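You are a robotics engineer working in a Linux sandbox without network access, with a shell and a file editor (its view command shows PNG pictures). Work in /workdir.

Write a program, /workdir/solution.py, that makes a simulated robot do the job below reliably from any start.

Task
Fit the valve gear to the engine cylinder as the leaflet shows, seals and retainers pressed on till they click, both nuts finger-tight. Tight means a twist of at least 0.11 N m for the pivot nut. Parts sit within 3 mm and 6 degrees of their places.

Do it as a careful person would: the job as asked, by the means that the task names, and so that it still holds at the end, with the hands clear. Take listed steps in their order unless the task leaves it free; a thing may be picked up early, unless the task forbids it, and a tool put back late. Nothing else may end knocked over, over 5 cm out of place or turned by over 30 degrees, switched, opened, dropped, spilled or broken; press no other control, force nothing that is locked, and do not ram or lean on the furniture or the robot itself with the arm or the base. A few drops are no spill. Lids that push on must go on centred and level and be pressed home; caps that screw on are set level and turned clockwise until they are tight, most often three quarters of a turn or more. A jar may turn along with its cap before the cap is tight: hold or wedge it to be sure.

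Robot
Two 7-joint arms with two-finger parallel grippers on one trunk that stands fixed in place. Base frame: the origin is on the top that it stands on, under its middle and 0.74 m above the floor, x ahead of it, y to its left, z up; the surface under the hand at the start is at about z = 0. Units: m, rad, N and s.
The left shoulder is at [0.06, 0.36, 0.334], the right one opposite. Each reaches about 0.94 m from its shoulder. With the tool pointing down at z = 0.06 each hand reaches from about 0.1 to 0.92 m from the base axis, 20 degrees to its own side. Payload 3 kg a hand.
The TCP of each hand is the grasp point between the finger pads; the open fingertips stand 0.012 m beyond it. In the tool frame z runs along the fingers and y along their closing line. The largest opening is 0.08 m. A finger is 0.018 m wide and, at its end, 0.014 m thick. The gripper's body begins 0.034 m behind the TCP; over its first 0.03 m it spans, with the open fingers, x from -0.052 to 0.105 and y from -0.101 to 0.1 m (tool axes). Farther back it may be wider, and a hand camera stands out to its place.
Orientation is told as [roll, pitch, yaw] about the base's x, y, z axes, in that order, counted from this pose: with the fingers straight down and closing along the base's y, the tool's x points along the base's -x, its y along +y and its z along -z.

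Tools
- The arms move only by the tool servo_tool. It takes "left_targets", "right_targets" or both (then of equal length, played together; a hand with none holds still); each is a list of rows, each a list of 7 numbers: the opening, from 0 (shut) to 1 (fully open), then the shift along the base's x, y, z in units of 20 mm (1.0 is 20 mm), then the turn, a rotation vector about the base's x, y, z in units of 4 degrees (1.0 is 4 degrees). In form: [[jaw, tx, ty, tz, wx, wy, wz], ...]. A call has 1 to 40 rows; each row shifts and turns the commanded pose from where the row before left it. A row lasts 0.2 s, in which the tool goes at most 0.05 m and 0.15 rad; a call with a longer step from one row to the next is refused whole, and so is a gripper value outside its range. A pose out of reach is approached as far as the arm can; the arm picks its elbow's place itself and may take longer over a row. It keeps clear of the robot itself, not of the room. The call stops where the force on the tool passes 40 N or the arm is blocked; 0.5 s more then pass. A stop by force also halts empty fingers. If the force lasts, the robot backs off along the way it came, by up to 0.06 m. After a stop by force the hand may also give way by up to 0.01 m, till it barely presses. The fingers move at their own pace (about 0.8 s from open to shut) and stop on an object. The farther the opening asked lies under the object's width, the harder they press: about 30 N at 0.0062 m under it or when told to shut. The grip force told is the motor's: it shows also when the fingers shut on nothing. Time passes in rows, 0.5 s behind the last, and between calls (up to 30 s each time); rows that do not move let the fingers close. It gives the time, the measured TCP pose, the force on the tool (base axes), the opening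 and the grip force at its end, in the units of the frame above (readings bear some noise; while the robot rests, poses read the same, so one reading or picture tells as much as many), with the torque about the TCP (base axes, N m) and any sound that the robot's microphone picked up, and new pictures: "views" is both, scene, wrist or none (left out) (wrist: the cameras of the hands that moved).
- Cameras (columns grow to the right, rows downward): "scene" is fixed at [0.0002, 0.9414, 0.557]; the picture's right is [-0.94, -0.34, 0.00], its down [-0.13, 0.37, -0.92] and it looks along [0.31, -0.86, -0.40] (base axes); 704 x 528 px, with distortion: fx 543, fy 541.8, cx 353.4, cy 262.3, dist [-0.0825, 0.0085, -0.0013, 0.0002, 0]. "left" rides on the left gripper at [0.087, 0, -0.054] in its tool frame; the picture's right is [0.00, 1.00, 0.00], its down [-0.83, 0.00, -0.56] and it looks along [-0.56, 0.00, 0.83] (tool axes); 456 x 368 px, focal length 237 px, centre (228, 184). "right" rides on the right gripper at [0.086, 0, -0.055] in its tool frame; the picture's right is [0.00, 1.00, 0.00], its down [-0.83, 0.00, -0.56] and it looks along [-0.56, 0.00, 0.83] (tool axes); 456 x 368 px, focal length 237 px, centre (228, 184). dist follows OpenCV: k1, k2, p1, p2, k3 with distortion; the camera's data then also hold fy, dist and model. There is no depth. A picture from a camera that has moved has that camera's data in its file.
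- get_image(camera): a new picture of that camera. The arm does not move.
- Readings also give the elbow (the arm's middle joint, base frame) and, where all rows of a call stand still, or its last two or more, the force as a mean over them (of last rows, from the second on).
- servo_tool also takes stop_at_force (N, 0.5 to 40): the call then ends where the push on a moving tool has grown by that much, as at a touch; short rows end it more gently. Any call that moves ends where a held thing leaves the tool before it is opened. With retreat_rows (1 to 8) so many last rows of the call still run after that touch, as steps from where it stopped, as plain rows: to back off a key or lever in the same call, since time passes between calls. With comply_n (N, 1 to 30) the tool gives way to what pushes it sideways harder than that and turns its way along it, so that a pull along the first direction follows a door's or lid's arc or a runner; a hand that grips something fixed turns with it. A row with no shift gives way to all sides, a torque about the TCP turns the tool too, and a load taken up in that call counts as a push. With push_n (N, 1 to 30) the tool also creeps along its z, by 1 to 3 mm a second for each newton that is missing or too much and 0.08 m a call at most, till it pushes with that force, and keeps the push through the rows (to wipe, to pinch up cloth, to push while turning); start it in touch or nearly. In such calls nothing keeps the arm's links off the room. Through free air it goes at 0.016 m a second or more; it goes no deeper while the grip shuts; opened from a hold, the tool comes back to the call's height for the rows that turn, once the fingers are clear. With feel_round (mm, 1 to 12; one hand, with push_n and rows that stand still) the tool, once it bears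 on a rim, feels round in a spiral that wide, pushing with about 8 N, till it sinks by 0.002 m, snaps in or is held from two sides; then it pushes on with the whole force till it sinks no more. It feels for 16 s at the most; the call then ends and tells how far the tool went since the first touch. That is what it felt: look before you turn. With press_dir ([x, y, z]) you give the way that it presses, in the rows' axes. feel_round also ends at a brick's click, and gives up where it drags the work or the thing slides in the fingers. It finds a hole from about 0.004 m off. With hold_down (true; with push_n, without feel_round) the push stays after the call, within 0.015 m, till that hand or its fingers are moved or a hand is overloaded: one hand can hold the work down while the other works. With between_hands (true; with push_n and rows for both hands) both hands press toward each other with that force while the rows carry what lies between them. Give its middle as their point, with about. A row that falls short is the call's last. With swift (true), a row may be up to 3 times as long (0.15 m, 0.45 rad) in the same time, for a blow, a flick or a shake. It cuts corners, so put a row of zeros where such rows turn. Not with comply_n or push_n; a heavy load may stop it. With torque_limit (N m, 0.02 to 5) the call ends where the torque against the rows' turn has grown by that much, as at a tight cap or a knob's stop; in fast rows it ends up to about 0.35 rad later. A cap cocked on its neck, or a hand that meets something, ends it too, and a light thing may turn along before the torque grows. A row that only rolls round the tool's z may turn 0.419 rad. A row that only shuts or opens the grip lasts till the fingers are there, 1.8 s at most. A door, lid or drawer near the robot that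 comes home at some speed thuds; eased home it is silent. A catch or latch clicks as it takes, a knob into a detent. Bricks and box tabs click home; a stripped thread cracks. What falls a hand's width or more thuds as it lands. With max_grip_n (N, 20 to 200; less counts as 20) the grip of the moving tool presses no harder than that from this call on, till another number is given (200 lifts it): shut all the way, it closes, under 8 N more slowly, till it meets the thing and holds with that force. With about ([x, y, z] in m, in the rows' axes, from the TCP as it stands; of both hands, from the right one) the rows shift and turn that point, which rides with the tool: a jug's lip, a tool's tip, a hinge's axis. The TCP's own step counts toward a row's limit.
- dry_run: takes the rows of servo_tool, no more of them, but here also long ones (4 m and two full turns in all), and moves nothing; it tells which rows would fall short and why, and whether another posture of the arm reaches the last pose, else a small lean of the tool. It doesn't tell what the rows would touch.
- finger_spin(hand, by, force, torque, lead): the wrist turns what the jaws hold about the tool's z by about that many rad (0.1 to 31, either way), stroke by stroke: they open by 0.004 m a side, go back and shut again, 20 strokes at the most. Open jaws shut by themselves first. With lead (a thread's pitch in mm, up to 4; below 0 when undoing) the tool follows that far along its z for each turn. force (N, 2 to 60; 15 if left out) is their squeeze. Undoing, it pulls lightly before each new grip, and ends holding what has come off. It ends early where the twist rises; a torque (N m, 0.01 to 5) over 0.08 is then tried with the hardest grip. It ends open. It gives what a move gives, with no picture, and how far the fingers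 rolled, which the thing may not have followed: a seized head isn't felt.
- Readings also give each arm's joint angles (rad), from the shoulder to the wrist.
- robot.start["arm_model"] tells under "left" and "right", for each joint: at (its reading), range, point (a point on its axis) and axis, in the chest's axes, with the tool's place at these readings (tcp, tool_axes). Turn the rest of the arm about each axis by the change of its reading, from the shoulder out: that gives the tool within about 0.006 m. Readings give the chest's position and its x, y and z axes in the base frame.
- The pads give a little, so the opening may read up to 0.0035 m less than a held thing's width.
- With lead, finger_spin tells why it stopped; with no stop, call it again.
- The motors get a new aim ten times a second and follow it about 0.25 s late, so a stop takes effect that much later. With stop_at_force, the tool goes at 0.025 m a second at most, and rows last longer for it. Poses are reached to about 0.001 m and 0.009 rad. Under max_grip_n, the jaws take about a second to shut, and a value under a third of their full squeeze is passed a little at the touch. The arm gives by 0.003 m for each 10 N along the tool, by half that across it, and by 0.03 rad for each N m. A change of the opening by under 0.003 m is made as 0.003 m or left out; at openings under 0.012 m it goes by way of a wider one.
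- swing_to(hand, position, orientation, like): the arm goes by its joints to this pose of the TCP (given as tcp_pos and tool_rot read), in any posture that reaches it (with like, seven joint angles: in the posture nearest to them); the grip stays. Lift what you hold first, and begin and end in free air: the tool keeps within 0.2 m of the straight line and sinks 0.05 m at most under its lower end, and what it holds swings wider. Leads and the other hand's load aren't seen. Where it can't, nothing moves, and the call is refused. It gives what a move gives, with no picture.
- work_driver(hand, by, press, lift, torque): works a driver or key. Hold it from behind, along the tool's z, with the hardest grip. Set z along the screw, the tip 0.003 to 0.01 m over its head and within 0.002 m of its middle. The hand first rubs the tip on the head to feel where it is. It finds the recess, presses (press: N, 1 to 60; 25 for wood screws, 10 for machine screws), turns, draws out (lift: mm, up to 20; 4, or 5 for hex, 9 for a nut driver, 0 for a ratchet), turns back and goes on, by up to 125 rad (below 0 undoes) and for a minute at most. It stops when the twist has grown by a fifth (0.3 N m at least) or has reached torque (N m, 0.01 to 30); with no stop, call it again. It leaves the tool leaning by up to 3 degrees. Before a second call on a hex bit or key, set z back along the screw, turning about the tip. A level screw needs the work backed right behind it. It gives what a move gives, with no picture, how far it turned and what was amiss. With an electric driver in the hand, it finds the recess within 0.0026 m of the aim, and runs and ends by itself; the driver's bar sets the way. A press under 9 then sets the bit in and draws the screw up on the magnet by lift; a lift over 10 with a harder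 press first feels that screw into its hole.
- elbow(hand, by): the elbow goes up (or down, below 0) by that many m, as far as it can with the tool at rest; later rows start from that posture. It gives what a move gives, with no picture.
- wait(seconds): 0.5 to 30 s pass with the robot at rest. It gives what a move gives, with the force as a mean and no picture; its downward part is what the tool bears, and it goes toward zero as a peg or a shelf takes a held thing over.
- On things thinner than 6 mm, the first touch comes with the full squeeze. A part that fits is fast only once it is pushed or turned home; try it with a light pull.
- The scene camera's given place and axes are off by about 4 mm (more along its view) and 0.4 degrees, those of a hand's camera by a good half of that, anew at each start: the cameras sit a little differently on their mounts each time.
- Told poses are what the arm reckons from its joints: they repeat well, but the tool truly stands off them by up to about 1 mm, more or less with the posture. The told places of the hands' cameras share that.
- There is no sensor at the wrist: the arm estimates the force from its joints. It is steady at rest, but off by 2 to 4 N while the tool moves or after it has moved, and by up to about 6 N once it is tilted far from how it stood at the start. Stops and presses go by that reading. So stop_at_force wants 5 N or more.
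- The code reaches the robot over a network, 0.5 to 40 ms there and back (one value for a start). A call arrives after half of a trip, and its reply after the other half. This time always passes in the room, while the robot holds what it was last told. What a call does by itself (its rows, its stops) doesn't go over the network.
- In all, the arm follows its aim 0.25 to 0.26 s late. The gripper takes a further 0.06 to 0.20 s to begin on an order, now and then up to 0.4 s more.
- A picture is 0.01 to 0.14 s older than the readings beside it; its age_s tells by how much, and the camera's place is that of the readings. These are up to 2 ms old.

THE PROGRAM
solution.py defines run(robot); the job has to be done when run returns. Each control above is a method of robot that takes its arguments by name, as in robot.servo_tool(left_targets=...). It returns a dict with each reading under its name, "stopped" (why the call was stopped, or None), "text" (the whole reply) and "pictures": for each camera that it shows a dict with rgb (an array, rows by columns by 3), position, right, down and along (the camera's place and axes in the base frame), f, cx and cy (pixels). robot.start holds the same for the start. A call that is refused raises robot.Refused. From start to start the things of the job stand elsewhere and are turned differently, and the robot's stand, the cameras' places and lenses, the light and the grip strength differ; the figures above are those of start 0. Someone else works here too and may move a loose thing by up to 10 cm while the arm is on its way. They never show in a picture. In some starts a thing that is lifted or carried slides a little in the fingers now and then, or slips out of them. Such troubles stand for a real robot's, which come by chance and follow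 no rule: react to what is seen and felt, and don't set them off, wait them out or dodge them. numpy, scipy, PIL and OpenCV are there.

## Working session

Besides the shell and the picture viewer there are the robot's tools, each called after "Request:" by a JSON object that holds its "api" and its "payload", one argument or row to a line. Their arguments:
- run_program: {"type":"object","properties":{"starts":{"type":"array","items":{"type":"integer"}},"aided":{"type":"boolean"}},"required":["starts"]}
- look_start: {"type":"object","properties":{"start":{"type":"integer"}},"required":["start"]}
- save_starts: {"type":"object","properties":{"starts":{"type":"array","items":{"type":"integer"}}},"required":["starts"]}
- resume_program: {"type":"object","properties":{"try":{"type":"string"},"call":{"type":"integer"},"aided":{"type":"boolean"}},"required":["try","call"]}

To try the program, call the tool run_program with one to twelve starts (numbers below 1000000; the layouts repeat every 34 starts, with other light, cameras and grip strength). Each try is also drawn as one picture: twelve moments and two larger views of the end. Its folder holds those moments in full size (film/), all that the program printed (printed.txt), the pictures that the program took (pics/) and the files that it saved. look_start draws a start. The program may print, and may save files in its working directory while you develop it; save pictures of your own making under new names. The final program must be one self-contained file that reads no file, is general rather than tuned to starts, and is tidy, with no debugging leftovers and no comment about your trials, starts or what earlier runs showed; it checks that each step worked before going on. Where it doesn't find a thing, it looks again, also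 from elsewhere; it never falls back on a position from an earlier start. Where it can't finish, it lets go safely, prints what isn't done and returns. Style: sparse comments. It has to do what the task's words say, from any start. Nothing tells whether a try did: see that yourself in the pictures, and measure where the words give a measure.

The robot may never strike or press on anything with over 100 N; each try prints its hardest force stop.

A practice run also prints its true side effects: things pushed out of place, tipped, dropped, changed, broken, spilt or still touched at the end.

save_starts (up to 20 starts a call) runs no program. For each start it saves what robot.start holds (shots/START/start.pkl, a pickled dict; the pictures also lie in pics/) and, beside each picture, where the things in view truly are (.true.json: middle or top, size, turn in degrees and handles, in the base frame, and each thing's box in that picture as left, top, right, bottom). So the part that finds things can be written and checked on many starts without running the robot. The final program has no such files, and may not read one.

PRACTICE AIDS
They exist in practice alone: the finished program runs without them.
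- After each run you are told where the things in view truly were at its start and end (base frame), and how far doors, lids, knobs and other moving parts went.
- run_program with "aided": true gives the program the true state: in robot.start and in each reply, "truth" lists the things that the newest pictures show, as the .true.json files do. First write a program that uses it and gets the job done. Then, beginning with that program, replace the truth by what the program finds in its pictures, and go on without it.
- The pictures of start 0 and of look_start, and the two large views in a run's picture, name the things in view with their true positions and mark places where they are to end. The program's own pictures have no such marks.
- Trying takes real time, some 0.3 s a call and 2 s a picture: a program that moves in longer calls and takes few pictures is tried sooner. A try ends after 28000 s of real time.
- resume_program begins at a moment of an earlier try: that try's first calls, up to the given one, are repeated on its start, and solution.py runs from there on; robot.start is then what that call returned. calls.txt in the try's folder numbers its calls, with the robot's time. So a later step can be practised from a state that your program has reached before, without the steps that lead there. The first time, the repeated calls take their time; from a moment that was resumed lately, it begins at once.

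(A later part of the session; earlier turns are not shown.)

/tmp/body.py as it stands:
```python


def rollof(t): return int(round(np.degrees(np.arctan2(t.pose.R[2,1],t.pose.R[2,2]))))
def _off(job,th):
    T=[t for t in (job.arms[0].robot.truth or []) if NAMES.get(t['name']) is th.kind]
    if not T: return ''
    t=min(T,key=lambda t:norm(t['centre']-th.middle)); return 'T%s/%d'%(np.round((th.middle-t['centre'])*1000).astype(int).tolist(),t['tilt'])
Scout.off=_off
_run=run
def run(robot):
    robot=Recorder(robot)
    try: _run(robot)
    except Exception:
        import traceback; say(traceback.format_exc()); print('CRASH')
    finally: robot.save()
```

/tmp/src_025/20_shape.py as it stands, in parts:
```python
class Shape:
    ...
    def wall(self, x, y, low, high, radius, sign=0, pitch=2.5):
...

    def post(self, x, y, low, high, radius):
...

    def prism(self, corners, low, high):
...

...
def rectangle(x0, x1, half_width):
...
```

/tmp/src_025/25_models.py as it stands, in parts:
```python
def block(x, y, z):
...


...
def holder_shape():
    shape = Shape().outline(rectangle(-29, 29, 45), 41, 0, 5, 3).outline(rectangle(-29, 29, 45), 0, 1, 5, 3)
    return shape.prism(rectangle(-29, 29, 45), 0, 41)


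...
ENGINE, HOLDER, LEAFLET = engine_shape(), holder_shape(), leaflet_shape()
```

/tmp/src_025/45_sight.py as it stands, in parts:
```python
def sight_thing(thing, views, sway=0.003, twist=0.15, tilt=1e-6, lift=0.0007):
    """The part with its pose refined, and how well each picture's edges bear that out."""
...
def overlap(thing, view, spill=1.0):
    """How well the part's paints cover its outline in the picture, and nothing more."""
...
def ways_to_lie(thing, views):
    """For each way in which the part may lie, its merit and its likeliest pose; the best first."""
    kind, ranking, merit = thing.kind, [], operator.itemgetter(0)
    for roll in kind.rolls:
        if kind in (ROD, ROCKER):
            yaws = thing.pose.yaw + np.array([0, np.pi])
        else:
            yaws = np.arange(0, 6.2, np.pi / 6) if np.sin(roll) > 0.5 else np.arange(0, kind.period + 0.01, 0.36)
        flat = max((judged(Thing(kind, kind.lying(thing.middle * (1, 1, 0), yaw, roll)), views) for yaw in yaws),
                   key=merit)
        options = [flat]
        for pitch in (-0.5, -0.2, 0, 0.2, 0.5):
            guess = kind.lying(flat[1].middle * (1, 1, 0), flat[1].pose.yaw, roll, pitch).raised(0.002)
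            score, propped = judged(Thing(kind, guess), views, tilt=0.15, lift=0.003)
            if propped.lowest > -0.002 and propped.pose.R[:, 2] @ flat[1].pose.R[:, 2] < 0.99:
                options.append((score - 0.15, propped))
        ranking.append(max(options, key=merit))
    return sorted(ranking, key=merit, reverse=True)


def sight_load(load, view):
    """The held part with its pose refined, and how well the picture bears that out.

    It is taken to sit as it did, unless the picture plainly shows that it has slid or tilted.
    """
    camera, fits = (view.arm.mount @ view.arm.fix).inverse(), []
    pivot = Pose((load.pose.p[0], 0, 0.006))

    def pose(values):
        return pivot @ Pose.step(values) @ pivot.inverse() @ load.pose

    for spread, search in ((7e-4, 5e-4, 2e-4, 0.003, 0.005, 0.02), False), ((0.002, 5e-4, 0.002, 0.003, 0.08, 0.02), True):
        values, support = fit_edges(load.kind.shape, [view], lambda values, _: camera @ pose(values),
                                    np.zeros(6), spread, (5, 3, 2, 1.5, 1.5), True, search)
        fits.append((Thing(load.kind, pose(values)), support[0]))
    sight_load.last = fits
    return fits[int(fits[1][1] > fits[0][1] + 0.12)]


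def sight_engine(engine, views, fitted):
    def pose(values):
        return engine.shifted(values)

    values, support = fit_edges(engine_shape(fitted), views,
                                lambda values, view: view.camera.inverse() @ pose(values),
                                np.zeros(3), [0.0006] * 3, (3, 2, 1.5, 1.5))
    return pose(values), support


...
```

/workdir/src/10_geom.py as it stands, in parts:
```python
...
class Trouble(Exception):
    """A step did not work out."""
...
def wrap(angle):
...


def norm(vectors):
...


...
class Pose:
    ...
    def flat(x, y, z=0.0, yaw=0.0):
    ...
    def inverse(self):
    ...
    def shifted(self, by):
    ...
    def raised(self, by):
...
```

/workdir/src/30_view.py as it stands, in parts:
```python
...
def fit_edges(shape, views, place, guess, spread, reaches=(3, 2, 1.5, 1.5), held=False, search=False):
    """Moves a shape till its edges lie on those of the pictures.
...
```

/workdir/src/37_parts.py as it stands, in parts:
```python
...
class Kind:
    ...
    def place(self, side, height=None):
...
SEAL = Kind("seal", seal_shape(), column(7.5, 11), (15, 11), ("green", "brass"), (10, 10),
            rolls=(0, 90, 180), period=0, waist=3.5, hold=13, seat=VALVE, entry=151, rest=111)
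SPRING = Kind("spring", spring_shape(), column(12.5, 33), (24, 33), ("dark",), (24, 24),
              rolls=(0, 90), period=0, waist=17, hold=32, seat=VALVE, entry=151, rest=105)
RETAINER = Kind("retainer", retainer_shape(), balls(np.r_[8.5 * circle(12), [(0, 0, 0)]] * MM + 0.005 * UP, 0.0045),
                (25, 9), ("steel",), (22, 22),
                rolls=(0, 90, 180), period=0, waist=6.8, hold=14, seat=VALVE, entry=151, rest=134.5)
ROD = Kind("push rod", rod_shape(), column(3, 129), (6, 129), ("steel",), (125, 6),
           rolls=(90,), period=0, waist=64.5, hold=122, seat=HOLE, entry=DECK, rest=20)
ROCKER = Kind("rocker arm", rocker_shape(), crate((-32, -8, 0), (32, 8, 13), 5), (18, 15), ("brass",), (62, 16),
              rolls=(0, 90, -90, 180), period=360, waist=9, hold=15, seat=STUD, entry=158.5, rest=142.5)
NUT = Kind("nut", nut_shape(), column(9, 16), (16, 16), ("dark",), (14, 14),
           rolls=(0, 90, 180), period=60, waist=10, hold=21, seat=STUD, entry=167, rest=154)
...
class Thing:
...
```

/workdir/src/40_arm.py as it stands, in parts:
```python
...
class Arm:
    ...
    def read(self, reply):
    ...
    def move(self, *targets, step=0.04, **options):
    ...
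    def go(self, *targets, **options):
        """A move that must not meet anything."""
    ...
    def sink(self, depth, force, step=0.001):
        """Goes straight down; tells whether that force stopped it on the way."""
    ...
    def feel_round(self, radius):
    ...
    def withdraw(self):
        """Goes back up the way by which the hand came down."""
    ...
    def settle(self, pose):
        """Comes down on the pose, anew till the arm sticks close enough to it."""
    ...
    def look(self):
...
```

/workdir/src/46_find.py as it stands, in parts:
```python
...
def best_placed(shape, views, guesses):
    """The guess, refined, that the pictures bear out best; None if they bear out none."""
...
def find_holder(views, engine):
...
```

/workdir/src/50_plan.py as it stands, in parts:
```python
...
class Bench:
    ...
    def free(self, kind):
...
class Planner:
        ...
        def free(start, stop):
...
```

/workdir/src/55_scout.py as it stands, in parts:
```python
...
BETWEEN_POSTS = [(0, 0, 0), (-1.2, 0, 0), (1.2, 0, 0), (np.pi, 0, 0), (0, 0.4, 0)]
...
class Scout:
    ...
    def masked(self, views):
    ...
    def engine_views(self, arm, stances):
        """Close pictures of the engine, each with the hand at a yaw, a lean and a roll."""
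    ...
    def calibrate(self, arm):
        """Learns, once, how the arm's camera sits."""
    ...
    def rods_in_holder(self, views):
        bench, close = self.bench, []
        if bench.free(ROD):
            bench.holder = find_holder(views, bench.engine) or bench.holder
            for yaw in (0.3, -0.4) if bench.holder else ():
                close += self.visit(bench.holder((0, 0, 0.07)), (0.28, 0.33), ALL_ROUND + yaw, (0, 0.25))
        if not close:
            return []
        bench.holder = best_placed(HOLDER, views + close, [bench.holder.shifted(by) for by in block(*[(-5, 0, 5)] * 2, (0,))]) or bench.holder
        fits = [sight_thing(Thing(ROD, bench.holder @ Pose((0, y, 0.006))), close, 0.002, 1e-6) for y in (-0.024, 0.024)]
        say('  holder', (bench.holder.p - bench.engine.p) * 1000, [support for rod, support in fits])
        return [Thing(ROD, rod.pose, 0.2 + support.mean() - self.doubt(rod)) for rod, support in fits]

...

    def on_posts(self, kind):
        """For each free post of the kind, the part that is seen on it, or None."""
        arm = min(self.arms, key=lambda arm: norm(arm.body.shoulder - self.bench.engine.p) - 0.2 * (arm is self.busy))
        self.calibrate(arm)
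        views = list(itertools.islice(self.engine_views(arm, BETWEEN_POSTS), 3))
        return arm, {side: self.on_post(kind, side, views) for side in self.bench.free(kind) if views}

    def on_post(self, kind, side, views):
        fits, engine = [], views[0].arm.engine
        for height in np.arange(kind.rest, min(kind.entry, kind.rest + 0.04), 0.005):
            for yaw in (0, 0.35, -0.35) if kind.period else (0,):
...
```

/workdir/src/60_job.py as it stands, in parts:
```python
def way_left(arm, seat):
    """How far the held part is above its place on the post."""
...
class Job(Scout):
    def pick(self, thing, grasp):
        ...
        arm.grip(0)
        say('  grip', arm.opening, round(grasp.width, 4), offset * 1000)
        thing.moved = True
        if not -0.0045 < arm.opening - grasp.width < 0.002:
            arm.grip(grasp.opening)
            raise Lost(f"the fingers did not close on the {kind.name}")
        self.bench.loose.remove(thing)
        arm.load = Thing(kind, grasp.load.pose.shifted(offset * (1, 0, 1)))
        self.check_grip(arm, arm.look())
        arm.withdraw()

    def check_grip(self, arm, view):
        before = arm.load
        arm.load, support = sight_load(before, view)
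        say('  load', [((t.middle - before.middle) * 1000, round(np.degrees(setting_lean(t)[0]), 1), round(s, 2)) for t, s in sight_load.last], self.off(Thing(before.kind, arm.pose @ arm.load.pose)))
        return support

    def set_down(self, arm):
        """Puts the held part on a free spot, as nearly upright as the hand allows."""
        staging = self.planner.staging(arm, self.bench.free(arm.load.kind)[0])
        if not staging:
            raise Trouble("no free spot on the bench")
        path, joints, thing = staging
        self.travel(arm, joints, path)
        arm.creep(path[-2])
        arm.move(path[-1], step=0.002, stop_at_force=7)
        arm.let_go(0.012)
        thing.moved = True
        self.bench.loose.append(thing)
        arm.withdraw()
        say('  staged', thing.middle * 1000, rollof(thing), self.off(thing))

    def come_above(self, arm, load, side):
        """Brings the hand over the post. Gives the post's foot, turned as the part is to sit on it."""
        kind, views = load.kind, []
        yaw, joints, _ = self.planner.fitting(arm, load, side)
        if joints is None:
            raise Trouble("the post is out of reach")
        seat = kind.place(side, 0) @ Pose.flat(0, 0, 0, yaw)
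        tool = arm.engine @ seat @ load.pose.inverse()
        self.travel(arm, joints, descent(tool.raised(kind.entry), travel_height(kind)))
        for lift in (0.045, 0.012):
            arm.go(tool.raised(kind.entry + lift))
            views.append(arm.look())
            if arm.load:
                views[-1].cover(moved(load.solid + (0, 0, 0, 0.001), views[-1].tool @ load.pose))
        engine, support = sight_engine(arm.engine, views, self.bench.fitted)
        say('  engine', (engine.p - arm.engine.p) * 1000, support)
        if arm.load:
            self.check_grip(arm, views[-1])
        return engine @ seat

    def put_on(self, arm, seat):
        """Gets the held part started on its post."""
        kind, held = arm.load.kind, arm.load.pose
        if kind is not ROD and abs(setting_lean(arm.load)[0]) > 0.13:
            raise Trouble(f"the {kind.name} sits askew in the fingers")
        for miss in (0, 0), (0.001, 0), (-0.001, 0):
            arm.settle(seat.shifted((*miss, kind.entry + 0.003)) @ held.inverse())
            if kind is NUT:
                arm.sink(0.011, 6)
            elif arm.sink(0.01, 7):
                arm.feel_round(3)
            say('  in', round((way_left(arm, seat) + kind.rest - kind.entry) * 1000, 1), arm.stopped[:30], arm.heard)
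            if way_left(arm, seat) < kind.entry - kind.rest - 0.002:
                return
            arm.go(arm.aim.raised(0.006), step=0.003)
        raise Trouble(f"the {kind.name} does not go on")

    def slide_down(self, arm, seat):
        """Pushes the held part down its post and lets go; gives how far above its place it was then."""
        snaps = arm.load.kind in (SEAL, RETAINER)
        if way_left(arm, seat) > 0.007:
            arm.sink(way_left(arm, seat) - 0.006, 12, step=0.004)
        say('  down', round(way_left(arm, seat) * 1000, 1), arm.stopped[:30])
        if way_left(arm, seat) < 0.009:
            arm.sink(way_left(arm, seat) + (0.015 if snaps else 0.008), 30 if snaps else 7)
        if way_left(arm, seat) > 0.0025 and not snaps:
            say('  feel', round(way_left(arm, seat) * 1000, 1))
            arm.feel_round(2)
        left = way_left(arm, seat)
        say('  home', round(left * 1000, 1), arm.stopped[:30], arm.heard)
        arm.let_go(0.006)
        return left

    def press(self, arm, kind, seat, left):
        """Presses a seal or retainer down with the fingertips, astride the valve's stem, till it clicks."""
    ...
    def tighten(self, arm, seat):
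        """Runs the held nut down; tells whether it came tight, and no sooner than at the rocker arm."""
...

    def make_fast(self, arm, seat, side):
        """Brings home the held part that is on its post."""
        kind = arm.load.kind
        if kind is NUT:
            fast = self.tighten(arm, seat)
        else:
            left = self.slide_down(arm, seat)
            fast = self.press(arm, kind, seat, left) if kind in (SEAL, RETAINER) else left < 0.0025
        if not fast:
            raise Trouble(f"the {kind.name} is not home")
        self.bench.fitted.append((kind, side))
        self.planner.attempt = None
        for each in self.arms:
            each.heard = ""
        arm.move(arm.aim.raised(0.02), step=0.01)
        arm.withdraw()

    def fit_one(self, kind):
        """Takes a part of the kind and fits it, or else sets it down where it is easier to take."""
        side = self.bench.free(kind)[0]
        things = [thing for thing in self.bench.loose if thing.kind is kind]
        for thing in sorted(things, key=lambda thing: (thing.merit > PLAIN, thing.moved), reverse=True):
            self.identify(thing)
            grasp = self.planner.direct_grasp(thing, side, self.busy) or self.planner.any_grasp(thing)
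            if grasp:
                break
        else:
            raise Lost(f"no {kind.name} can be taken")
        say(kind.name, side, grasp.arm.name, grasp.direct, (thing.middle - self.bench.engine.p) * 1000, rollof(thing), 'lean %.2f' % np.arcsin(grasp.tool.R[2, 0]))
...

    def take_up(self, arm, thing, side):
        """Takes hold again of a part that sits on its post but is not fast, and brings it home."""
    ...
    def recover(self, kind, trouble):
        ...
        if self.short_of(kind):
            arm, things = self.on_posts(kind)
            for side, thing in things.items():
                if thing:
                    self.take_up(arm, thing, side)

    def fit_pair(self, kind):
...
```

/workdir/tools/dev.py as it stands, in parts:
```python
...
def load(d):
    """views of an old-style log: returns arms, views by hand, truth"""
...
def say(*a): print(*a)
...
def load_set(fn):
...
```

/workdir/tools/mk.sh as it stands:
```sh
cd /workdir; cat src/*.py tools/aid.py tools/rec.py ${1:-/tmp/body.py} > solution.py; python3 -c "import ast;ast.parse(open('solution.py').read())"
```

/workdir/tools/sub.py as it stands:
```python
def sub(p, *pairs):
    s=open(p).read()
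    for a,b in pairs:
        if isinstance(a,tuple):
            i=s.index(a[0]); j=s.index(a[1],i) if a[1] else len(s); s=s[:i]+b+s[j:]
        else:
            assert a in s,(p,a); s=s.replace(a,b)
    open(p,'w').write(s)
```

```bash
cd /workdir; cat > /tmp/e4.py <<'E'
exec(open('tools/sub.py').read())
sub('src/45_sight.py',
(("    for roll in kind.rolls:\n        if kind in (ROD, ROCKER):","        flat = max("),'''    for roll, flip in itertools.product(kind.rolls, (0, np.pi) if kind is ROCKER else (0,)):
        if kind in (ROD, ROCKER):
            yaws = [thing.pose.yaw + flip]
        else:
            yaws = np.arange(0, 6.2, np.pi / 6) if np.sin(roll) > 0.5 else np.arange(0, kind.period + 0.01, 0.36)
'''),
(("def sight_load(","def sight_engine("),'''def sight_load(load, view):
    """The held part with its pose refined. It is taken to sit as it did, unless it has plainly slid."""
    camera, fits = (view.arm.mount @ view.arm.fix).inverse(), []
    leeways = [((7e-4, 5e-4, 2e-4), False)] + [((0.002, 5e-4, 0.002), True)] * (load.kind not in (SPRING, ROD))

    def pose(values):
        return Pose.flat(*values) @ load.pose

    for spread, search in leeways:
        values, support = fit_edges(load.kind.shape, [view], lambda values, _: camera @ pose(values),
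                                    np.zeros(4), (*spread, 0.02), (5, 3, 2, 1.5, 1.5), True, search)
        fits.append((support[0] - 0.12 * search, Thing(load.kind, pose(values))))
    say('  load', [((t.middle - load.middle) * 1000, round(s, 2)) for s, t in fits])
    return max(fits, key=operator.itemgetter(0))[1]


'''))
sub('src/55_scout.py',
("""        bench.holder = best_placed(HOLDER, views + close, [bench.holder.shifted(by) for by in block(*[(-5, 0, 5)] * 2, (0,))]) or bench.holder
        fits = [sight_thing(Thing(ROD, bench.holder @ Pose((0, y, 0.006))), close, 0.002, 1e-6) for y in (-0.024, 0.024)]
""","""        guesses = [bench.holder.shifted(by) for by in block((-4, 4), range(-18, 19, 6), (0,))]
        bench.holder = best_placed(HOLDER, views + close, guesses) or bench.holder
        fits = [sight_thing(Thing(ROD, bench.holder @ Pose(foot)), close, 0.002, 1e-6)
                for foot in block((0,), SOCKETS, (6,))]
"""),
(("    def on_posts(",None),'''    def post_views(self, arm):
        return list(itertools.islice(self.engine_views(arm, BETWEEN_POSTS), 3))

    def on_post(self, kind, side, views):
        """The part that the pictures show on the post, or None."""
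        fits, engine = [], views[0].arm.engine
        for height in np.arange(kind.rest, min(kind.entry, kind.rest + (0.001 if kind is ROD else 0.04)), 0.005):
            for yaw in (0, 0.35, -0.35) if kind.period else (0,):
                guess = Thing(kind, engine @ kind.place(side, height) @ Pose.flat(0, 0, 0, yaw))
                thing, support = sight_thing(guess, views, 0.0007, 0.1, 0.01, 0.002)
                fits.append((np.sort(support + [overlap(thing, view, 0) for view in views])[-2:].mean(), thing))
        merit, thing = max(fits, key=operator.itemgetter(0))
        say('  on post', len(views), kind.name, side, round(merit, 2), (engine @ kind.place(side)).inverse()(thing.pose.p) * 1000, round(np.degrees(wrap(thing.pose.yaw - engine.yaw)), 1), self.off(thing))
        return thing if merit > 0.65 else None

    def seated(self, arm, kind, side):
        """Whether the part is seen in its place: from where the hand is, or else from round about."""
        def shown(views):
            thing = views and self.on_post(kind, side, views)
            return bool(thing) and thing.pose.p[2] - arm.engine.p[2] < kind.rest + 0.003

        if shown([arm.look()]):
            return True
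        arm.withdraw()
        return shown(self.post_views(arm))
'''))
sub('src/25_models.py',
("""    return shape.prism(rectangle(-29, 29, 45), 0, 41)""","""    for y in SOCKETS:
        shape.wall(0, y, 45, 133, 3, pitch=6)
    return shape.prism(rectangle(-29, 29, 45), 0, 41)"""),
("105.6\n","105.6\nSOCKETS = -24, 24\n"))
sub('src/60_job.py',
("        self.check_grip(arm, arm.look())\n","        arm.load = sight_load(arm.load, arm.look())\n"),
(("    def check_grip(","    def set_down("),""),
("            self.check_grip(arm, views[-1])\n","            arm.load = sight_load(arm.load, views[-1])\n            say('  held', self.off(Thing(kind, arm.pose @ arm.load.pose)))\n"),
(("    def put_on(","    def slide_down("),'''    def put_on(self, arm, seat):
        """Gets the held part started on its post. A rod's tip swings far if it tilts in the fingers."""
        kind, held = arm.load.kind, arm.load.pose
        for miss in (0, 0.004, -0.004, 0.008, -0.008) if kind is ROD else (0, 0.001, -0.001):
            arm.settle(seat.shifted((miss, 0, kind.entry + 0.003)) @ held.inverse())
            if kind is NUT:
                arm.sink(0.011, 6)
            elif arm.sink(0.01, 7):
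                arm.feel_round(3)
            height = kind.rest + way_left(arm, seat)
            say('  in', round((height - kind.entry) * 1000, 1), arm.stopped[:30], arm.heard)
            if height < kind.entry - 0.002:
                above = seat.raised(height - 0.01) @ held.inverse()
                if kind is ROD and norm((above.p - arm.aim.p)[:2]) > 0.002:
                    arm.move(arm.aim.raised(-0.005), above, step=0.002, stop_at_force=10)
                return
            arm.go(arm.aim.raised(0.006), step=0.003)
        raise Trouble(f"the {kind.name} does not go on")

'''),
(("    def make_fast(","    def fit_one("),'''    def make_fast(self, arm, seat, side):
        """Brings home the held part that is on its post."""
        kind = arm.load.kind
        if kind is NUT:
            fast = self.tighten(arm, seat)
        elif kind in (SEAL, RETAINER):
            fast = self.press(arm, kind, seat, self.slide_down(arm, seat))
        else:
            self.slide_down(arm, seat)
        arm.move(arm.aim.raised(0.02), step=0.01)
        if kind in (SPRING, ROD, ROCKER):
            fast = self.seated(arm, kind, side)
        if not fast:
            raise Trouble(f"the {kind.name} is not home")
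        self.bench.fitted.append((kind, side))
        self.planner.attempt = None
        for each in self.arms:
            each.heard = ""
        arm.withdraw()

'''),
("""            arm, things = self.on_posts(kind)
            for side, thing in things.items():
                if thing:
                    self.take_up(arm, thing, side)
""","""            arm = min(self.arms, key=lambda arm: norm(arm.body.shoulder - self.bench.engine.p) - 0.2 * (arm is self.busy))
            self.calibrate(arm)
            views = self.post_views(arm)
            for side in self.bench.free(kind) if views else ():
                thing = self.on_post(kind, side, views)
                if thing:
                    self.take_up(arm, thing, side)
"""))
E
python3 /tmp/e4.py; cat > /tmp/h1.py <<'E'
exec(open('/workdir/tools/dev.py').read())
R=[]
for fn in sorted(glob.glob('/tmp/sets/*')):
    job,V,T=load_set(fn); V=job.masked(V) if 0 else V; E=job.bench.engine
    h=find_holder(V,E)
    R.append(h and ((h.p-E.p)[:2]*1000-(80,-200)).round().astype(int).tolist())
print(R)
E
OMP_NUM_THREADS=1 timeout 550 python3 /tmp/h1.py; sh tools/mk.sh
```

```text
[[0, 0], [-1, 0], [-1, 0], [0, 0], [-1, 0], [0, 0], [2, 0], [2, 1], [-2, 0], [-2, -1], [1, 0], [1, -1], [0, 0], [-17, 0], [-1, 0], [0, 0], [-1, 1], [-1, 1], [-1, 8], [1, -2], [1, 0], [1, -1], [-1, 0], [-1, 0], [0, -1], [0, 0], [1, 0], [1, 0], [0, 1], [1, 0]]
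```

```bash
cd /workdir; sed -i 's/block((-4, 4), range(-18, 19, 6), (0,))/block((-12, 0, 12), range(-18, 19, 9), (0,))/' src/55_scout.py; sh tools/mk.sh; cat tools/sum.py
```

```text
"""short account of runs: python3 tools/sum.py 025"""
import glob,sys,re,pickle,os
import numpy as np
PL={'valve stem seal':(.026,.117),'valve spring':(.026,.122),'spring retainer':(.026,.139),'push rod':(-.025,.085),'rocker arm':(-.001,.150),'pivot nut':(0,.162)}
for d in sorted(glob.glob('/workdir/runs/%s_*'%sys.argv[1]),key=lambda d:int(d.split('start')[-1])):
    if not os.path.exists(d+'/log.txt') or (sys.argv[2:] and d.split('start')[-1] not in sys.argv[2:]): continue
    L=open(d+'/log.txt').read().split('\n'); n=int(d.split('start')[-1])
    calls=open(d+'/calls.txt').read().strip().split('\n')[-1].split() if os.path.exists(d+'/calls.txt') else ['?','?']
    print('==',n,'L%d'%(n%34),calls[0],'calls',calls[1],'s','surveys',sum(l.startswith('survey') for l in L),'staged',sum('staged' in l for l in L),open(d+'/printed.txt').read().strip().replace('\n',' | ')[:60])
    last=''; seen={}
    for i,l in enumerate(L):
        if re.match(r'(seal|spring|retainer|push rod|rocker arm|nut) -?21',l): last=l[:14]
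        l=re.sub(r",? ?'hardest press[^']*'",'',l)
        if l.startswith(('TROUBLE','calib poor','Traceback','  feel','  on post','  regrip')) or ('!!' in l and 'left the tool' not in l and '[]' not in l):
            l=l.replace('TROUBLE ','').replace('a part slipped out of the fingers','SLIP').replace('servo_tool ','').strip(); l=l.split(' stopped')[0] if 'SLIP' in l else l
            key=last+re.sub(r'[-0-9. ]','',l)[:30]; seen[key]=seen.get(key,0)+1
            if seen[key]<3: print('  ',i+1,last[:10],'|',l[:120])
```

Request:
{"api": "run_program", "payload": {
  "starts": [38,53,59,60,61,62,63,64,65,66,67],
  "aided": true
}}

```text
start 38: the program ran to its end; ended at 1269 s after 599 calls; force stops 2, the hardest at 45 N; side effects: mower gearbox leaflet was pushed out of place; picture: runs/030_start38/film.png
truly, at the start (base frame, m): valve spring middle [0.254, 0.672, 0.017], turned -131.0 degrees; push rod middle [0.42, 0.204, 0.071], turned -90.0 degrees; rocker arm middle [0.324, 0.223, 0.007], turned -158.0 degrees; valve spring middle [0.419, 0.506, 0.017], turned -100.0 degrees; push rod middle [0.42, 0.156, 0.071], turned -90.0 degrees; valve stem seal middle [0.447, 0.286, 0.006], turned -157.0 degrees; spring retainer middle [0.314, 0.688, 0.005], turned -118.0 degrees; pivot nut middle [0.549, 0.161, 0.008], turned -123.0 degrees; valve stem seal middle [0.492, 0.299, 0.006], turned 30.0 degrees; spring retainer middle [0.236, 0.358, 0.005], turned 43.0 degrees; pivot nut middle [0.226, 0.302, 0.008], turned 136.0 degrees; input shaft middle [0.425, -0.075, 0.052], turned -90.0 degrees; leaflet middle [0.625, 0.508, 0.133], turned -88.0 degrees; dowel pin middle [0.372, -0.075, 0.023], turned -90.0 degrees; idler shaft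 middle [0.425, -0.135, 0.033], turned -90.0 degrees; dowel pin middle [0.372, -0.13, 0.023], turned -90.0 degrees
truly, at the end (base frame, m): valve spring middle [0.366, 0.358, 0.122], turned -176.0 degrees; push rod middle [0.316, 0.401, 0.085], turned -89.0 degrees; rocker arm middle [0.339, 0.401, 0.15], turned -91.0 degrees; valve spring middle [0.365, 0.401, 0.122], turned -102.0 degrees; push rod middle [0.315, 0.359, 0.085], turned -90.0 degrees; rocker arm middle [0.339, 0.359, 0.15], turned -91.0 degrees; spring retainer middle [0.366, 0.359, 0.139], turned -118.0 degrees; pivot nut middle [0.34, 0.359, 0.162], turned 172.0 degrees; spring retainer middle [0.366, 0.401, 0.139], turned -43.0 degrees; pivot nut middle [0.34, 0.401, 0.162], turned 64.0 degrees; clogged filter middle [0.29, -0.91, 0.023], turned -90.0 degrees; gear cover middle [0.395, -0.55, 0.023], turned -90.0 degrees

start 53: the program ran to its end; ended at 1546 s after 775 calls; force stops 0; side effects: none; picture: runs/030_start53/film.png
truly, at the start (base frame, m): valve spring middle [0.471, 0.162, 0.017], turned -48.0 degrees; push rod middle [0.42, -0.096, 0.071], turned -90.0 degrees; rocker arm middle [0.399, -0.03, 0.007], turned 66.0 degrees; valve spring middle [0.333, 0.207, 0.017], turned 156.0 degrees; push rod middle [0.42, -0.144, 0.071], turned -90.0 degrees; rocker arm middle [0.248, -0.089, 0.007], turned -167.0 degrees; valve stem seal middle [0.146, 0.264, 0.006], turned 32.0 degrees; spring retainer middle [0.388, 0.302, 0.005], turned 48.0 degrees; pivot nut middle [0.452, -0.254, 0.008], turned 44.0 degrees; valve stem seal middle [0.382, 0.209, 0.006], turned 177.0 degrees; spring retainer middle [0.166, 0.118, 0.005], turned -77.0 degrees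; pivot nut middle [0.238, 0.049, 0.008], turned -69.0 degrees; leaflet middle [0.623, 0.166, 0.133], turned -87.0 degrees
truly, at the end (base frame, m): valve spring middle [0.365, 0.101, 0.122], turned -33.0 degrees; rocker arm middle [0.339, 0.101, 0.15], turned -90.0 degrees; valve spring middle [0.366, 0.058, 0.122], turned -114.0 degrees; rocker arm middle [0.339, 0.059, 0.15], turned -90.0 degrees; spring retainer middle [0.366, 0.101, 0.139], turned 46.0 degrees; pivot nut middle [0.34, 0.101, 0.162], turned -169.0 degrees; spring retainer middle [0.366, 0.059, 0.139], turned -81.0 degrees; pivot nut middle [0.34, 0.059, 0.162], turned -67.0 degrees; gear cover middle [0.395, -0.85, 0.023], turned -90.0 degrees; leaflet middle [0.624, -0.65, 0.133], turned -90.0 degrees; gear case middle [0.295, -0.65, 0.036], turned -90.0 degrees

start 59: the program ran to its end; ended at 1307 s after 612 calls; force stops 0; side effects: none; picture: runs/030_start59/film.png
truly, at the start (base frame, m): valve spring middle [0.317, 0.613, 0.017], turned -114.0 degrees; push rod middle [0.42, 0.204, 0.071], turned -90.0 degrees; rocker arm middle [0.227, 0.451, 0.007], turned 127.0 degrees; valve spring middle [0.464, 0.394, 0.017], turned -55.0 degrees; push rod middle [0.42, 0.156, 0.071], turned -90.0 degrees; valve stem seal middle [0.425, 0.515, 0.006], turned 56.0 degrees; spring retainer middle [0.256, 0.287, 0.005], turned -117.0 degrees; pivot nut middle [0.168, 0.48, 0.008], turned 108.0 degrees; valve stem seal middle [0.242, 0.57, 0.006], turned -18.0 degrees; spring retainer middle [0.427, 0.709, 0.005], turned 61.0 degrees; pivot nut middle [0.354, 0.261, 0.008], turned 114.0 degrees; input shaft middle [0.425, -0.075, 0.052], turned -90.0 degrees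; idler shaft middle [0.425, -0.135, 0.033], turned -90.0 degrees; dowel pin middle [0.372, -0.075, 0.023], turned -90.0 degrees; dowel pin middle [0.372, -0.13, 0.023], turned -90.0 degrees; leaflet middle [0.634, 0.48, 0.133], turned -90.0 degrees
truly, at the end (base frame, m): valve spring middle [0.365, 0.359, 0.122], turned -41.0 degrees; push rod middle [0.316, 0.359, 0.085], turned -90.0 degrees; rocker arm middle [0.339, 0.359, 0.15], turned -91.0 degrees; valve spring middle [0.366, 0.402, 0.122], turned 160.0 degrees; push rod middle [0.315, 0.401, 0.085], turned -90.0 degrees; rocker arm middle [0.339, 0.401, 0.15], turned -91.0 degrees; spring retainer middle [0.366, 0.401, 0.139], turned -70.0 degrees; pivot nut middle [0.34, 0.401, 0.162], turned 115.0 degrees; valve stem seal middle [0.366, 0.401, 0.117], turned 73.0 degrees; spring retainer middle [0.366, 0.359, 0.139], turned 61.0 degrees; pivot nut middle [0.34, 0.359, 0.162], turned -6.0 degrees; clogged filter middle [0.29, -0.91, 0.023], turned -90.0 degrees; gear cover middle [0.395, -0.55, 0.023], turned -90.0 degrees

start 60: the program ran to its end; ended at 1298 s after 637 calls; force stops 0; side effects: none; picture: runs/030_start60/film.png
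truly, at the start (base frame, m): valve spring middle [0.278, 0.489, 0.017], turned -169.0 degrees; push rod middle [0.42, 0.004, 0.071], turned -90.0 degrees; rocker arm middle [0.365, 0.341, 0.007], turned 172.0 degrees; valve spring middle [0.441, 0.108, 0.017], turned 53.0 degrees; push rod middle [0.42, -0.044, 0.071], turned -90.0 degrees; rocker arm middle [0.441, 0.052, 0.007], turned -69.0 degrees; valve stem seal middle [0.246, 0.218, 0.006], turned -147.0 degrees; spring retainer middle [0.443, 0.195, 0.005], turned 136.0 degrees; pivot nut middle [0.337, -0.079, 0.008], turned 4.0 degrees; valve stem seal middle [0.212, -0.002, 0.006], turned 60.0 degrees; spring retainer middle [0.42, 0.287, 0.005], turned 85.0 degrees; pivot nut middle [0.178, 0.181, 0.008], turned -10.0 degrees; leaflet middle [0.617, 0.272, 0.133], turned -91.0 degrees; input shaft middle [0.425, -0.275, 0.052], turned -90.0 degrees
truly, at the end (base frame, m): valve spring middle [0.366, 0.201, 0.122], turned -62.0 degrees; push rod middle [0.315, 0.159, 0.085], turned -90.0 degrees; rocker arm middle [0.34, 0.159, 0.15], turned -90.0 degrees; valve spring middle [0.366, 0.159, 0.122], turned -135.0 degrees; push rod middle [0.315, 0.2, 0.085], turned -90.0 degrees; rocker arm middle [0.34, 0.201, 0.15], turned -90.0 degrees; spring retainer middle [0.366, 0.201, 0.139], turned -72.0 degrees; pivot nut middle [0.34, 0.159, 0.162], turned 73.0 degrees; spring retainer middle [0.366, 0.159, 0.139], turned -129.0 degrees; pivot nut middle [0.34, 0.201, 0.162], turned -108.0 degrees; gear cover middle [0.395, -0.75, 0.023], turned -90.0 degrees; cluster gear middle [0.265, -0.71, 0.016], turned -90.0 degrees; leaflet middle [0.624, -0.55, 0.133], turned -90.0 degrees; gear case middle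 [0.295, -0.55, 0.036], turned -90.0 degrees; clogged filter middle [0.29, -1.11, 0.023], turned -90.0 degrees

start 61: the program ran to its end; ended at 1190 s after 600 calls; force stops 0; side effects: none; picture: runs/030_start61/film.png
truly, at the start (base frame, m): valve spring middle [0.354, 0.208, 0.017], turned 29.0 degrees; push rod middle [0.42, -0.096, 0.071], turned -90.0 degrees; rocker arm middle [0.461, -0.018, 0.007], turned 19.0 degrees; valve spring middle [0.44, 0.278, 0.017], turned 33.0 degrees; push rod middle [0.42, -0.144, 0.071], turned -90.0 degrees; rocker arm middle [0.409, -0.283, 0.007], turned -161.0 degrees; valve stem seal middle [0.239, -0.035, 0.006], turned -20.0 degrees; spring retainer middle [0.241, 0.014, 0.005], turned -79.0 degrees; valve stem seal middle [0.336, 0.282, 0.006], turned -14.0 degrees; spring retainer middle [0.208, 0.354, 0.005], turned -58.0 degrees; pivot nut middle [0.283, -0.075, 0.008], turned -113.0 degrees; leaflet middle [0.625, 0.193, 0.133], turned -88.0 degrees
truly, at the end (base frame, m): valve spring middle [0.366, 0.101, 0.122], turned 119.0 degrees; push rod middle [0.316, 0.059, 0.085], turned -90.0 degrees; rocker arm middle [0.339, 0.059, 0.15], turned -91.0 degrees; push rod middle [0.315, 0.101, 0.085], turned -90.0 degrees; rocker arm middle [0.339, 0.101, 0.15], turned -90.0 degrees; spring retainer middle [0.366, 0.059, 0.139], turned -69.0 degrees; pivot nut middle [0.34, 0.059, 0.162], turned -127.0 degrees; valve stem seal middle [0.366, 0.101, 0.117], turned -1.0 degrees; spring retainer middle [0.366, 0.101, 0.139], turned -85.0 degrees; pivot nut middle [0.34, 0.101, 0.162], turned -107.0 degrees; gear cover middle [0.395, -0.85, 0.023], turned -90.0 degrees; cluster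 gear middle [0.265, -0.81, 0.016], turned -90.0 degrees; leaflet middle [0.624, -0.65, 0.133], turned -90.0 degrees; gear case middle [0.295, -0.65, 0.036], turned -90.0 degrees

start 62: the program ran to its end; ended at 1069 s after 528 calls; force stops 0; side effects: none; picture: runs/030_start62/film.png
truly, at the start (base frame, m): valve spring middle [0.429, 0.21, 0.017], turned -50.0 degrees; push rod middle [0.42, -0.096, 0.071], turned -90.0 degrees; rocker arm middle [0.329, -0.081, 0.007], turned 119.0 degrees; valve spring middle [0.36, 0.203, 0.017], turned -131.0 degrees; push rod middle [0.42, -0.144, 0.071], turned -90.0 degrees; rocker arm middle [0.212, -0.094, 0.007], turned 15.0 degrees; valve stem seal middle [0.196, 0.166, 0.006], turned 23.0 degrees; spring retainer middle [0.286, 0.21, 0.005], turned 172.0 degrees; pivot nut middle [0.44, 0.104, 0.008], turned 168.0 degrees; valve stem seal middle [0.347, 0.374, 0.006], turned -166.0 degrees; spring retainer middle [0.282, 0.34, 0.005], turned 94.0 degrees; pivot nut middle [0.571, -0.128, 0.008], turned 5.0 degrees; leaflet middle [0.606, 0.274, 0.133], turned -90.0 degrees
truly, at the end (base frame, m): valve spring middle [0.366, 0.101, 0.122], turned -66.0 degrees; push rod middle [0.316, 0.101, 0.085], turned -90.0 degrees; rocker arm middle [0.339, 0.101, 0.15], turned -90.0 degrees; valve spring middle [0.365, 0.059, 0.122], turned -44.0 degrees; push rod middle [0.315, 0.059, 0.085], turned -90.0 degrees; rocker arm middle [0.339, 0.059, 0.15], turned -91.0 degrees; spring retainer middle [0.366, 0.059, 0.139], turned -163.0 degrees; pivot nut middle [0.34, 0.059, 0.162], turned 115.0 degrees; valve stem seal middle [0.366, 0.101, 0.117], turned -166.0 degrees; spring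 retainer middle [0.366, 0.101, 0.139], turned 75.0 degrees; pivot nut middle [0.34, 0.101, 0.162], turned 8.0 degrees; gear cover middle [0.395, -0.85, 0.023], turned -90.0 degrees; cluster gear middle [0.265, -0.81, 0.016], turned -90.0 degrees; leaflet middle [0.624, -0.65, 0.133], turned -90.0 degrees; gear case middle [0.295, -0.65, 0.036], turned -90.0 degrees

start 63: the program ran to its end; ended at 1166 s after 595 calls; force stops 1, the hardest at 40 N; side effects: none; picture: runs/030_start63/film.png
truly, at the start (base frame, m): valve spring middle [0.325, 0.369, 0.017], turned -176.0 degrees; push rod middle [0.37, -0.046, 0.071], turned -90.0 degrees; rocker arm middle [0.432, -0.148, 0.007], turned -165.0 degrees; valve spring middle [0.109, 0.123, 0.017], turned 125.0 degrees; push rod middle [0.37, -0.094, 0.071], turned -90.0 degrees; rocker arm middle [0.118, -0.043, 0.007], turned 133.0 degrees; valve stem seal middle [0.259, 0.251, 0.006], turned 164.0 degrees; spring retainer middle [0.425, 0.174, 0.005], turned 148.0 degrees; pivot nut middle [0.179, -0.086, 0.008], turned -7.0 degrees; valve stem seal middle [0.378, 0.251, 0.006], turned 91.0 degrees; spring retainer middle [0.418, 0.075, 0.005], turned 102.0 degrees; pivot nut middle [0.524, -0.047, 0.008], turned -62.0 degrees; leaflet middle [0.564, 0.274, 0.133], turned -90.0 degrees
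truly, at the end (base frame, m): valve spring middle [0.316, 0.108, 0.122], turned -175.0 degrees; push rod middle [0.265, 0.151, 0.085], turned -90.0 degrees; rocker arm middle [0.289, 0.109, 0.15], turned -90.0 degrees; valve spring middle [0.316, 0.151, 0.122], turned -177.0 degrees; push rod middle [0.265, 0.109, 0.085], turned -90.0 degrees; rocker arm middle [0.289, 0.151, 0.15], turned -90.0 degrees; spring retainer middle [0.316, 0.109, 0.139], turned 174.0 degrees; pivot nut middle [0.29, 0.151, 0.162], turned 7.0 degrees; spring retainer middle [0.316, 0.151, 0.139], turned -45.0 degrees; pivot nut middle [0.29, 0.109, 0.162], turned -175.0 degrees; gear cover middle [0.345, -0.8, 0.023], turned -90.0 degrees; leaflet middle [0.588, -0.588, 0.133], turned -94.0 degrees; gear case middle [0.245, -0.6, 0.036], turned -90.0 degrees

start 64: the program ran to its end; ended at 922 s after 453 calls; force stops 0; side effects: none; picture: runs/030_start64/film.png
truly, at the start (base frame, m): valve spring middle [0.477, 0.11, 0.017], turned 71.0 degrees; push rod middle [0.42, -0.096, 0.071], turned -90.0 degrees; rocker arm middle [0.17, 0.09, 0.007], turned 89.0 degrees; valve spring middle [0.179, 0.048, 0.017], turned -60.0 degrees; push rod middle [0.42, -0.144, 0.071], turned -90.0 degrees; rocker arm middle [0.563, -0.063, 0.007], turned 163.0 degrees; valve stem seal middle [0.255, -0.03, 0.006], turned -55.0 degrees; spring retainer middle [0.399, 0.262, 0.005], turned -57.0 degrees; pivot nut middle [0.476, -0.063, 0.008], turned -158.0 degrees; valve stem seal middle [0.45, 0.219, 0.006], turned 124.0 degrees; spring retainer middle [0.467, 0.38, 0.005], turned 138.0 degrees; pivot nut middle [0.281, -0.2, 0.008], turned -147.0 degrees;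 leaflet middle [0.628, 0.212, 0.133], turned -91.0 degrees; input shaft middle [0.425, -0.375, 0.052], turned -90.0 degrees
truly, at the end (base frame, m): push rod middle [0.315, 0.102, 0.085], turned -90.0 degrees; rocker arm middle [0.339, 0.101, 0.15], turned -90.0 degrees; valve spring middle [0.366, 0.058, 0.122], turned 180.0 degrees; push rod middle [0.315, 0.059, 0.085], turned -90.0 degrees; rocker arm middle [0.339, 0.059, 0.15], turned -90.0 degrees; spring retainer middle [0.366, 0.101, 0.139], turned 45.0 degrees; pivot nut middle [0.34, 0.059, 0.162], turned -170.0 degrees; spring retainer middle [0.366, 0.059, 0.139], turned 137.0 degrees; pivot nut middle [0.34, 0.101, 0.162], turned -108.0 degrees; gear cover middle [0.395, -0.85, 0.023], turned -90.0 degrees; leaflet middle [0.624, -0.65, 0.133], turned -90.0 degrees; gear case middle [0.295, -0.65, 0.036], turned -90.0 degrees

start 65: the program ran to its end; ended at 1244 s after 644 calls; force stops 0; side effects: none; picture: runs/030_start65/film.png
truly, at the start (base frame, m): valve spring middle [0.276, -0.05, 0.017], turned -159.0 degrees; push rod middle [0.42, -0.096, 0.071], turned -90.0 degrees; rocker arm middle [0.271, 0.195, 0.007], turned -43.0 degrees; valve spring middle [0.149, 0.145, 0.017], turned 30.0 degrees; push rod middle [0.42, -0.144, 0.071], turned -90.0 degrees; rocker arm middle [0.113, 0.029, 0.007], turned -43.0 degrees; valve stem seal middle [0.131, 0.191, 0.006], turned 34.0 degrees; spring retainer middle [0.142, 0.26, 0.005], turned -149.0 degrees; pivot nut middle [0.174, -0.059, 0.008], turned -4.0 degrees; valve stem seal middle [0.231, 0.059, 0.006], turned 107.0 degrees; spring retainer middle [0.337, -0.051, 0.005], turned -38.0 degrees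; pivot nut middle [0.41, -0.039, 0.008], turned -7.0 degrees; leaflet middle [0.58, 0.128, 0.133], turned -79.0 degrees; input shaft middle [0.425, -0.375, 0.052], turned -90.0 degrees
truly, at the end (base frame, m): valve spring middle [0.367, 0.101, 0.122], turned -166.0 degrees; push rod middle [0.315, 0.059, 0.085], turned -90.0 degrees; rocker arm middle [0.339, 0.059, 0.15], turned -90.0 degrees; valve spring middle [0.366, 0.059, 0.122], turned 30.0 degrees; push rod middle [0.315, 0.101, 0.085], turned -90.0 degrees; rocker arm middle [0.339, 0.101, 0.15], turned -90.0 degrees; spring retainer middle [0.366, 0.101, 0.139], turned 163.0 degrees; pivot nut middle [0.34, 0.101, 0.162], turned 37.0 degrees; spring retainer middle [0.366, 0.059, 0.139], turned -132.0 degrees; pivot nut middle [0.34, 0.059, 0.162], turned -47.0 degrees; gear cover middle [0.395, -0.85, 0.023], turned -90.0 degrees; cluster gear middle [0.265, -0.81, 0.016], turned -90.0 degrees; leaflet middle [0.624, -0.65, 0.133], turned -90.0 degrees; gear case middle [0.295, -0.65, 0.036], turned -90.0 degrees

start 66: the program ran to its end; ended at 1635 s after 782 calls; force stops 0; side effects: none; picture: runs/030_start66/film.png
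truly, at the start (base frame, m): valve spring middle [0.161, 0.191, 0.017], turned -106.0 degrees; push rod middle [0.42, -0.046, 0.071], turned -90.0 degrees; rocker arm middle [0.308, -0.162, 0.007], turned 166.0 degrees; valve spring middle [0.238, 0.21, 0.017], turned -79.0 degrees; push rod middle [0.42, -0.094, 0.071], turned -90.0 degrees; rocker arm middle [0.547, -0.073, 0.007], turned -100.0 degrees; spring retainer middle [0.219, 0.16, 0.005], turned 159.0 degrees; pivot nut middle [0.151, 0.01, 0.008], turned -73.0 degrees; valve stem seal middle [0.467, 0.373, 0.006], turned -58.0 degrees; spring retainer middle [0.478, 0.151, 0.005], turned -96.0 degrees; pivot nut middle [0.161, 0.085, 0.008], turned 131.0 degrees; leaflet middle [0.624, 0.23, 0.133], turned -90.0 degrees
truly, at the end (base frame, m): valve spring middle [0.366, 0.15, 0.122], turned 177.0 degrees; push rod middle [0.315, 0.109, 0.085], turned -90.0 degrees; rocker arm middle [0.339, 0.151, 0.15], turned -91.0 degrees; valve spring middle [0.366, 0.108, 0.122], turned -78.0 degrees; push rod middle [0.315, 0.151, 0.085], turned -90.0 degrees; rocker arm middle [0.339, 0.109, 0.15], turned -91.0 degrees; spring retainer middle [0.366, 0.109, 0.139], turned 159.0 degrees; pivot nut middle [0.34, 0.151, 0.162], turned -64.0 degrees; valve stem seal middle [0.366, 0.151, 0.117], turned -65.0 degrees; spring retainer middle [0.366, 0.151, 0.139], turned 47.0 degrees; pivot nut middle [0.34, 0.109, 0.162], turned 119.0 degrees; gear cover middle [0.395, -0.8, 0.023], turned -90.0 degrees; cluster gear middle [0.265, -0.76, 0.016], turned -90.0 degrees; leaflet middle [0.624, -0.6, 0.133], turned -90.0 degrees; gear case middle [0.295, -0.6, 0.036], turned -90.0 degrees

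start 67: the program ran to its end; ended at 1893 s after 916 calls; force stops 1, the hardest at 41 N; side effects: gb cap tipped; mower gearbox leaflet was pushed out of place; gb cap was pushed out of place; picture: runs/030_start67/film.png
truly, at the start (base frame, m): valve spring middle [0.404, 0.364, 0.017], turned 98.0 degrees; push rod middle [0.42, -0.096, 0.071], turned -90.0 degrees; rocker arm middle [0.267, -0.058, 0.007], turned 27.0 degrees; valve spring middle [0.341, 0.299, 0.017], turned -161.0 degrees; push rod middle [0.42, -0.144, 0.071], turned -90.0 degrees; rocker arm middle [0.463, 0.11, 0.007], turned -32.0 degrees; valve stem seal middle [0.276, 0.193, 0.006], turned -164.0 degrees; spring retainer middle [0.489, -0.058, 0.005], turned -25.0 degrees; pivot nut middle [0.599, -0.043, 0.008], turned -113.0 degrees; valve stem seal middle [0.234, 0.016, 0.006], turned 106.0 degrees; spring retainer middle [0.198, 0.317, 0.005], turned 122.0 degrees; pivot nut middle [0.238, 0.094, 0.008], turned -99.0 degrees; leaflet middle [0.617, 0.21, 0.133], turned -90.0 degrees
truly, at the end (base frame, m): valve spring middle [0.365, 0.101, 0.122], turned 101.0 degrees; push rod middle [0.315, 0.059, 0.085], turned -89.0 degrees; rocker arm middle [0.339, 0.059, 0.15], turned -90.0 degrees; valve spring middle [0.366, 0.059, 0.122], turned -162.0 degrees; push rod middle [0.314, 0.101, 0.085], turned -90.0 degrees; rocker arm middle [0.339, 0.101, 0.15], turned -90.0 degrees; valve stem seal middle [0.366, 0.101, 0.117], turned -135.0 degrees; pivot nut middle [0.34, 0.101, 0.162], turned -124.0 degrees; spring retainer middle [0.366, 0.101, 0.139], turned 93.0 degrees; pivot nut middle [0.34, 0.059, 0.162], turned -124.0 degrees; gear cover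 middle [0.395, -0.85, 0.023], turned -90.0 degrees; gear case middle [0.295, -0.65, 0.036], turned -90.0 degrees
```

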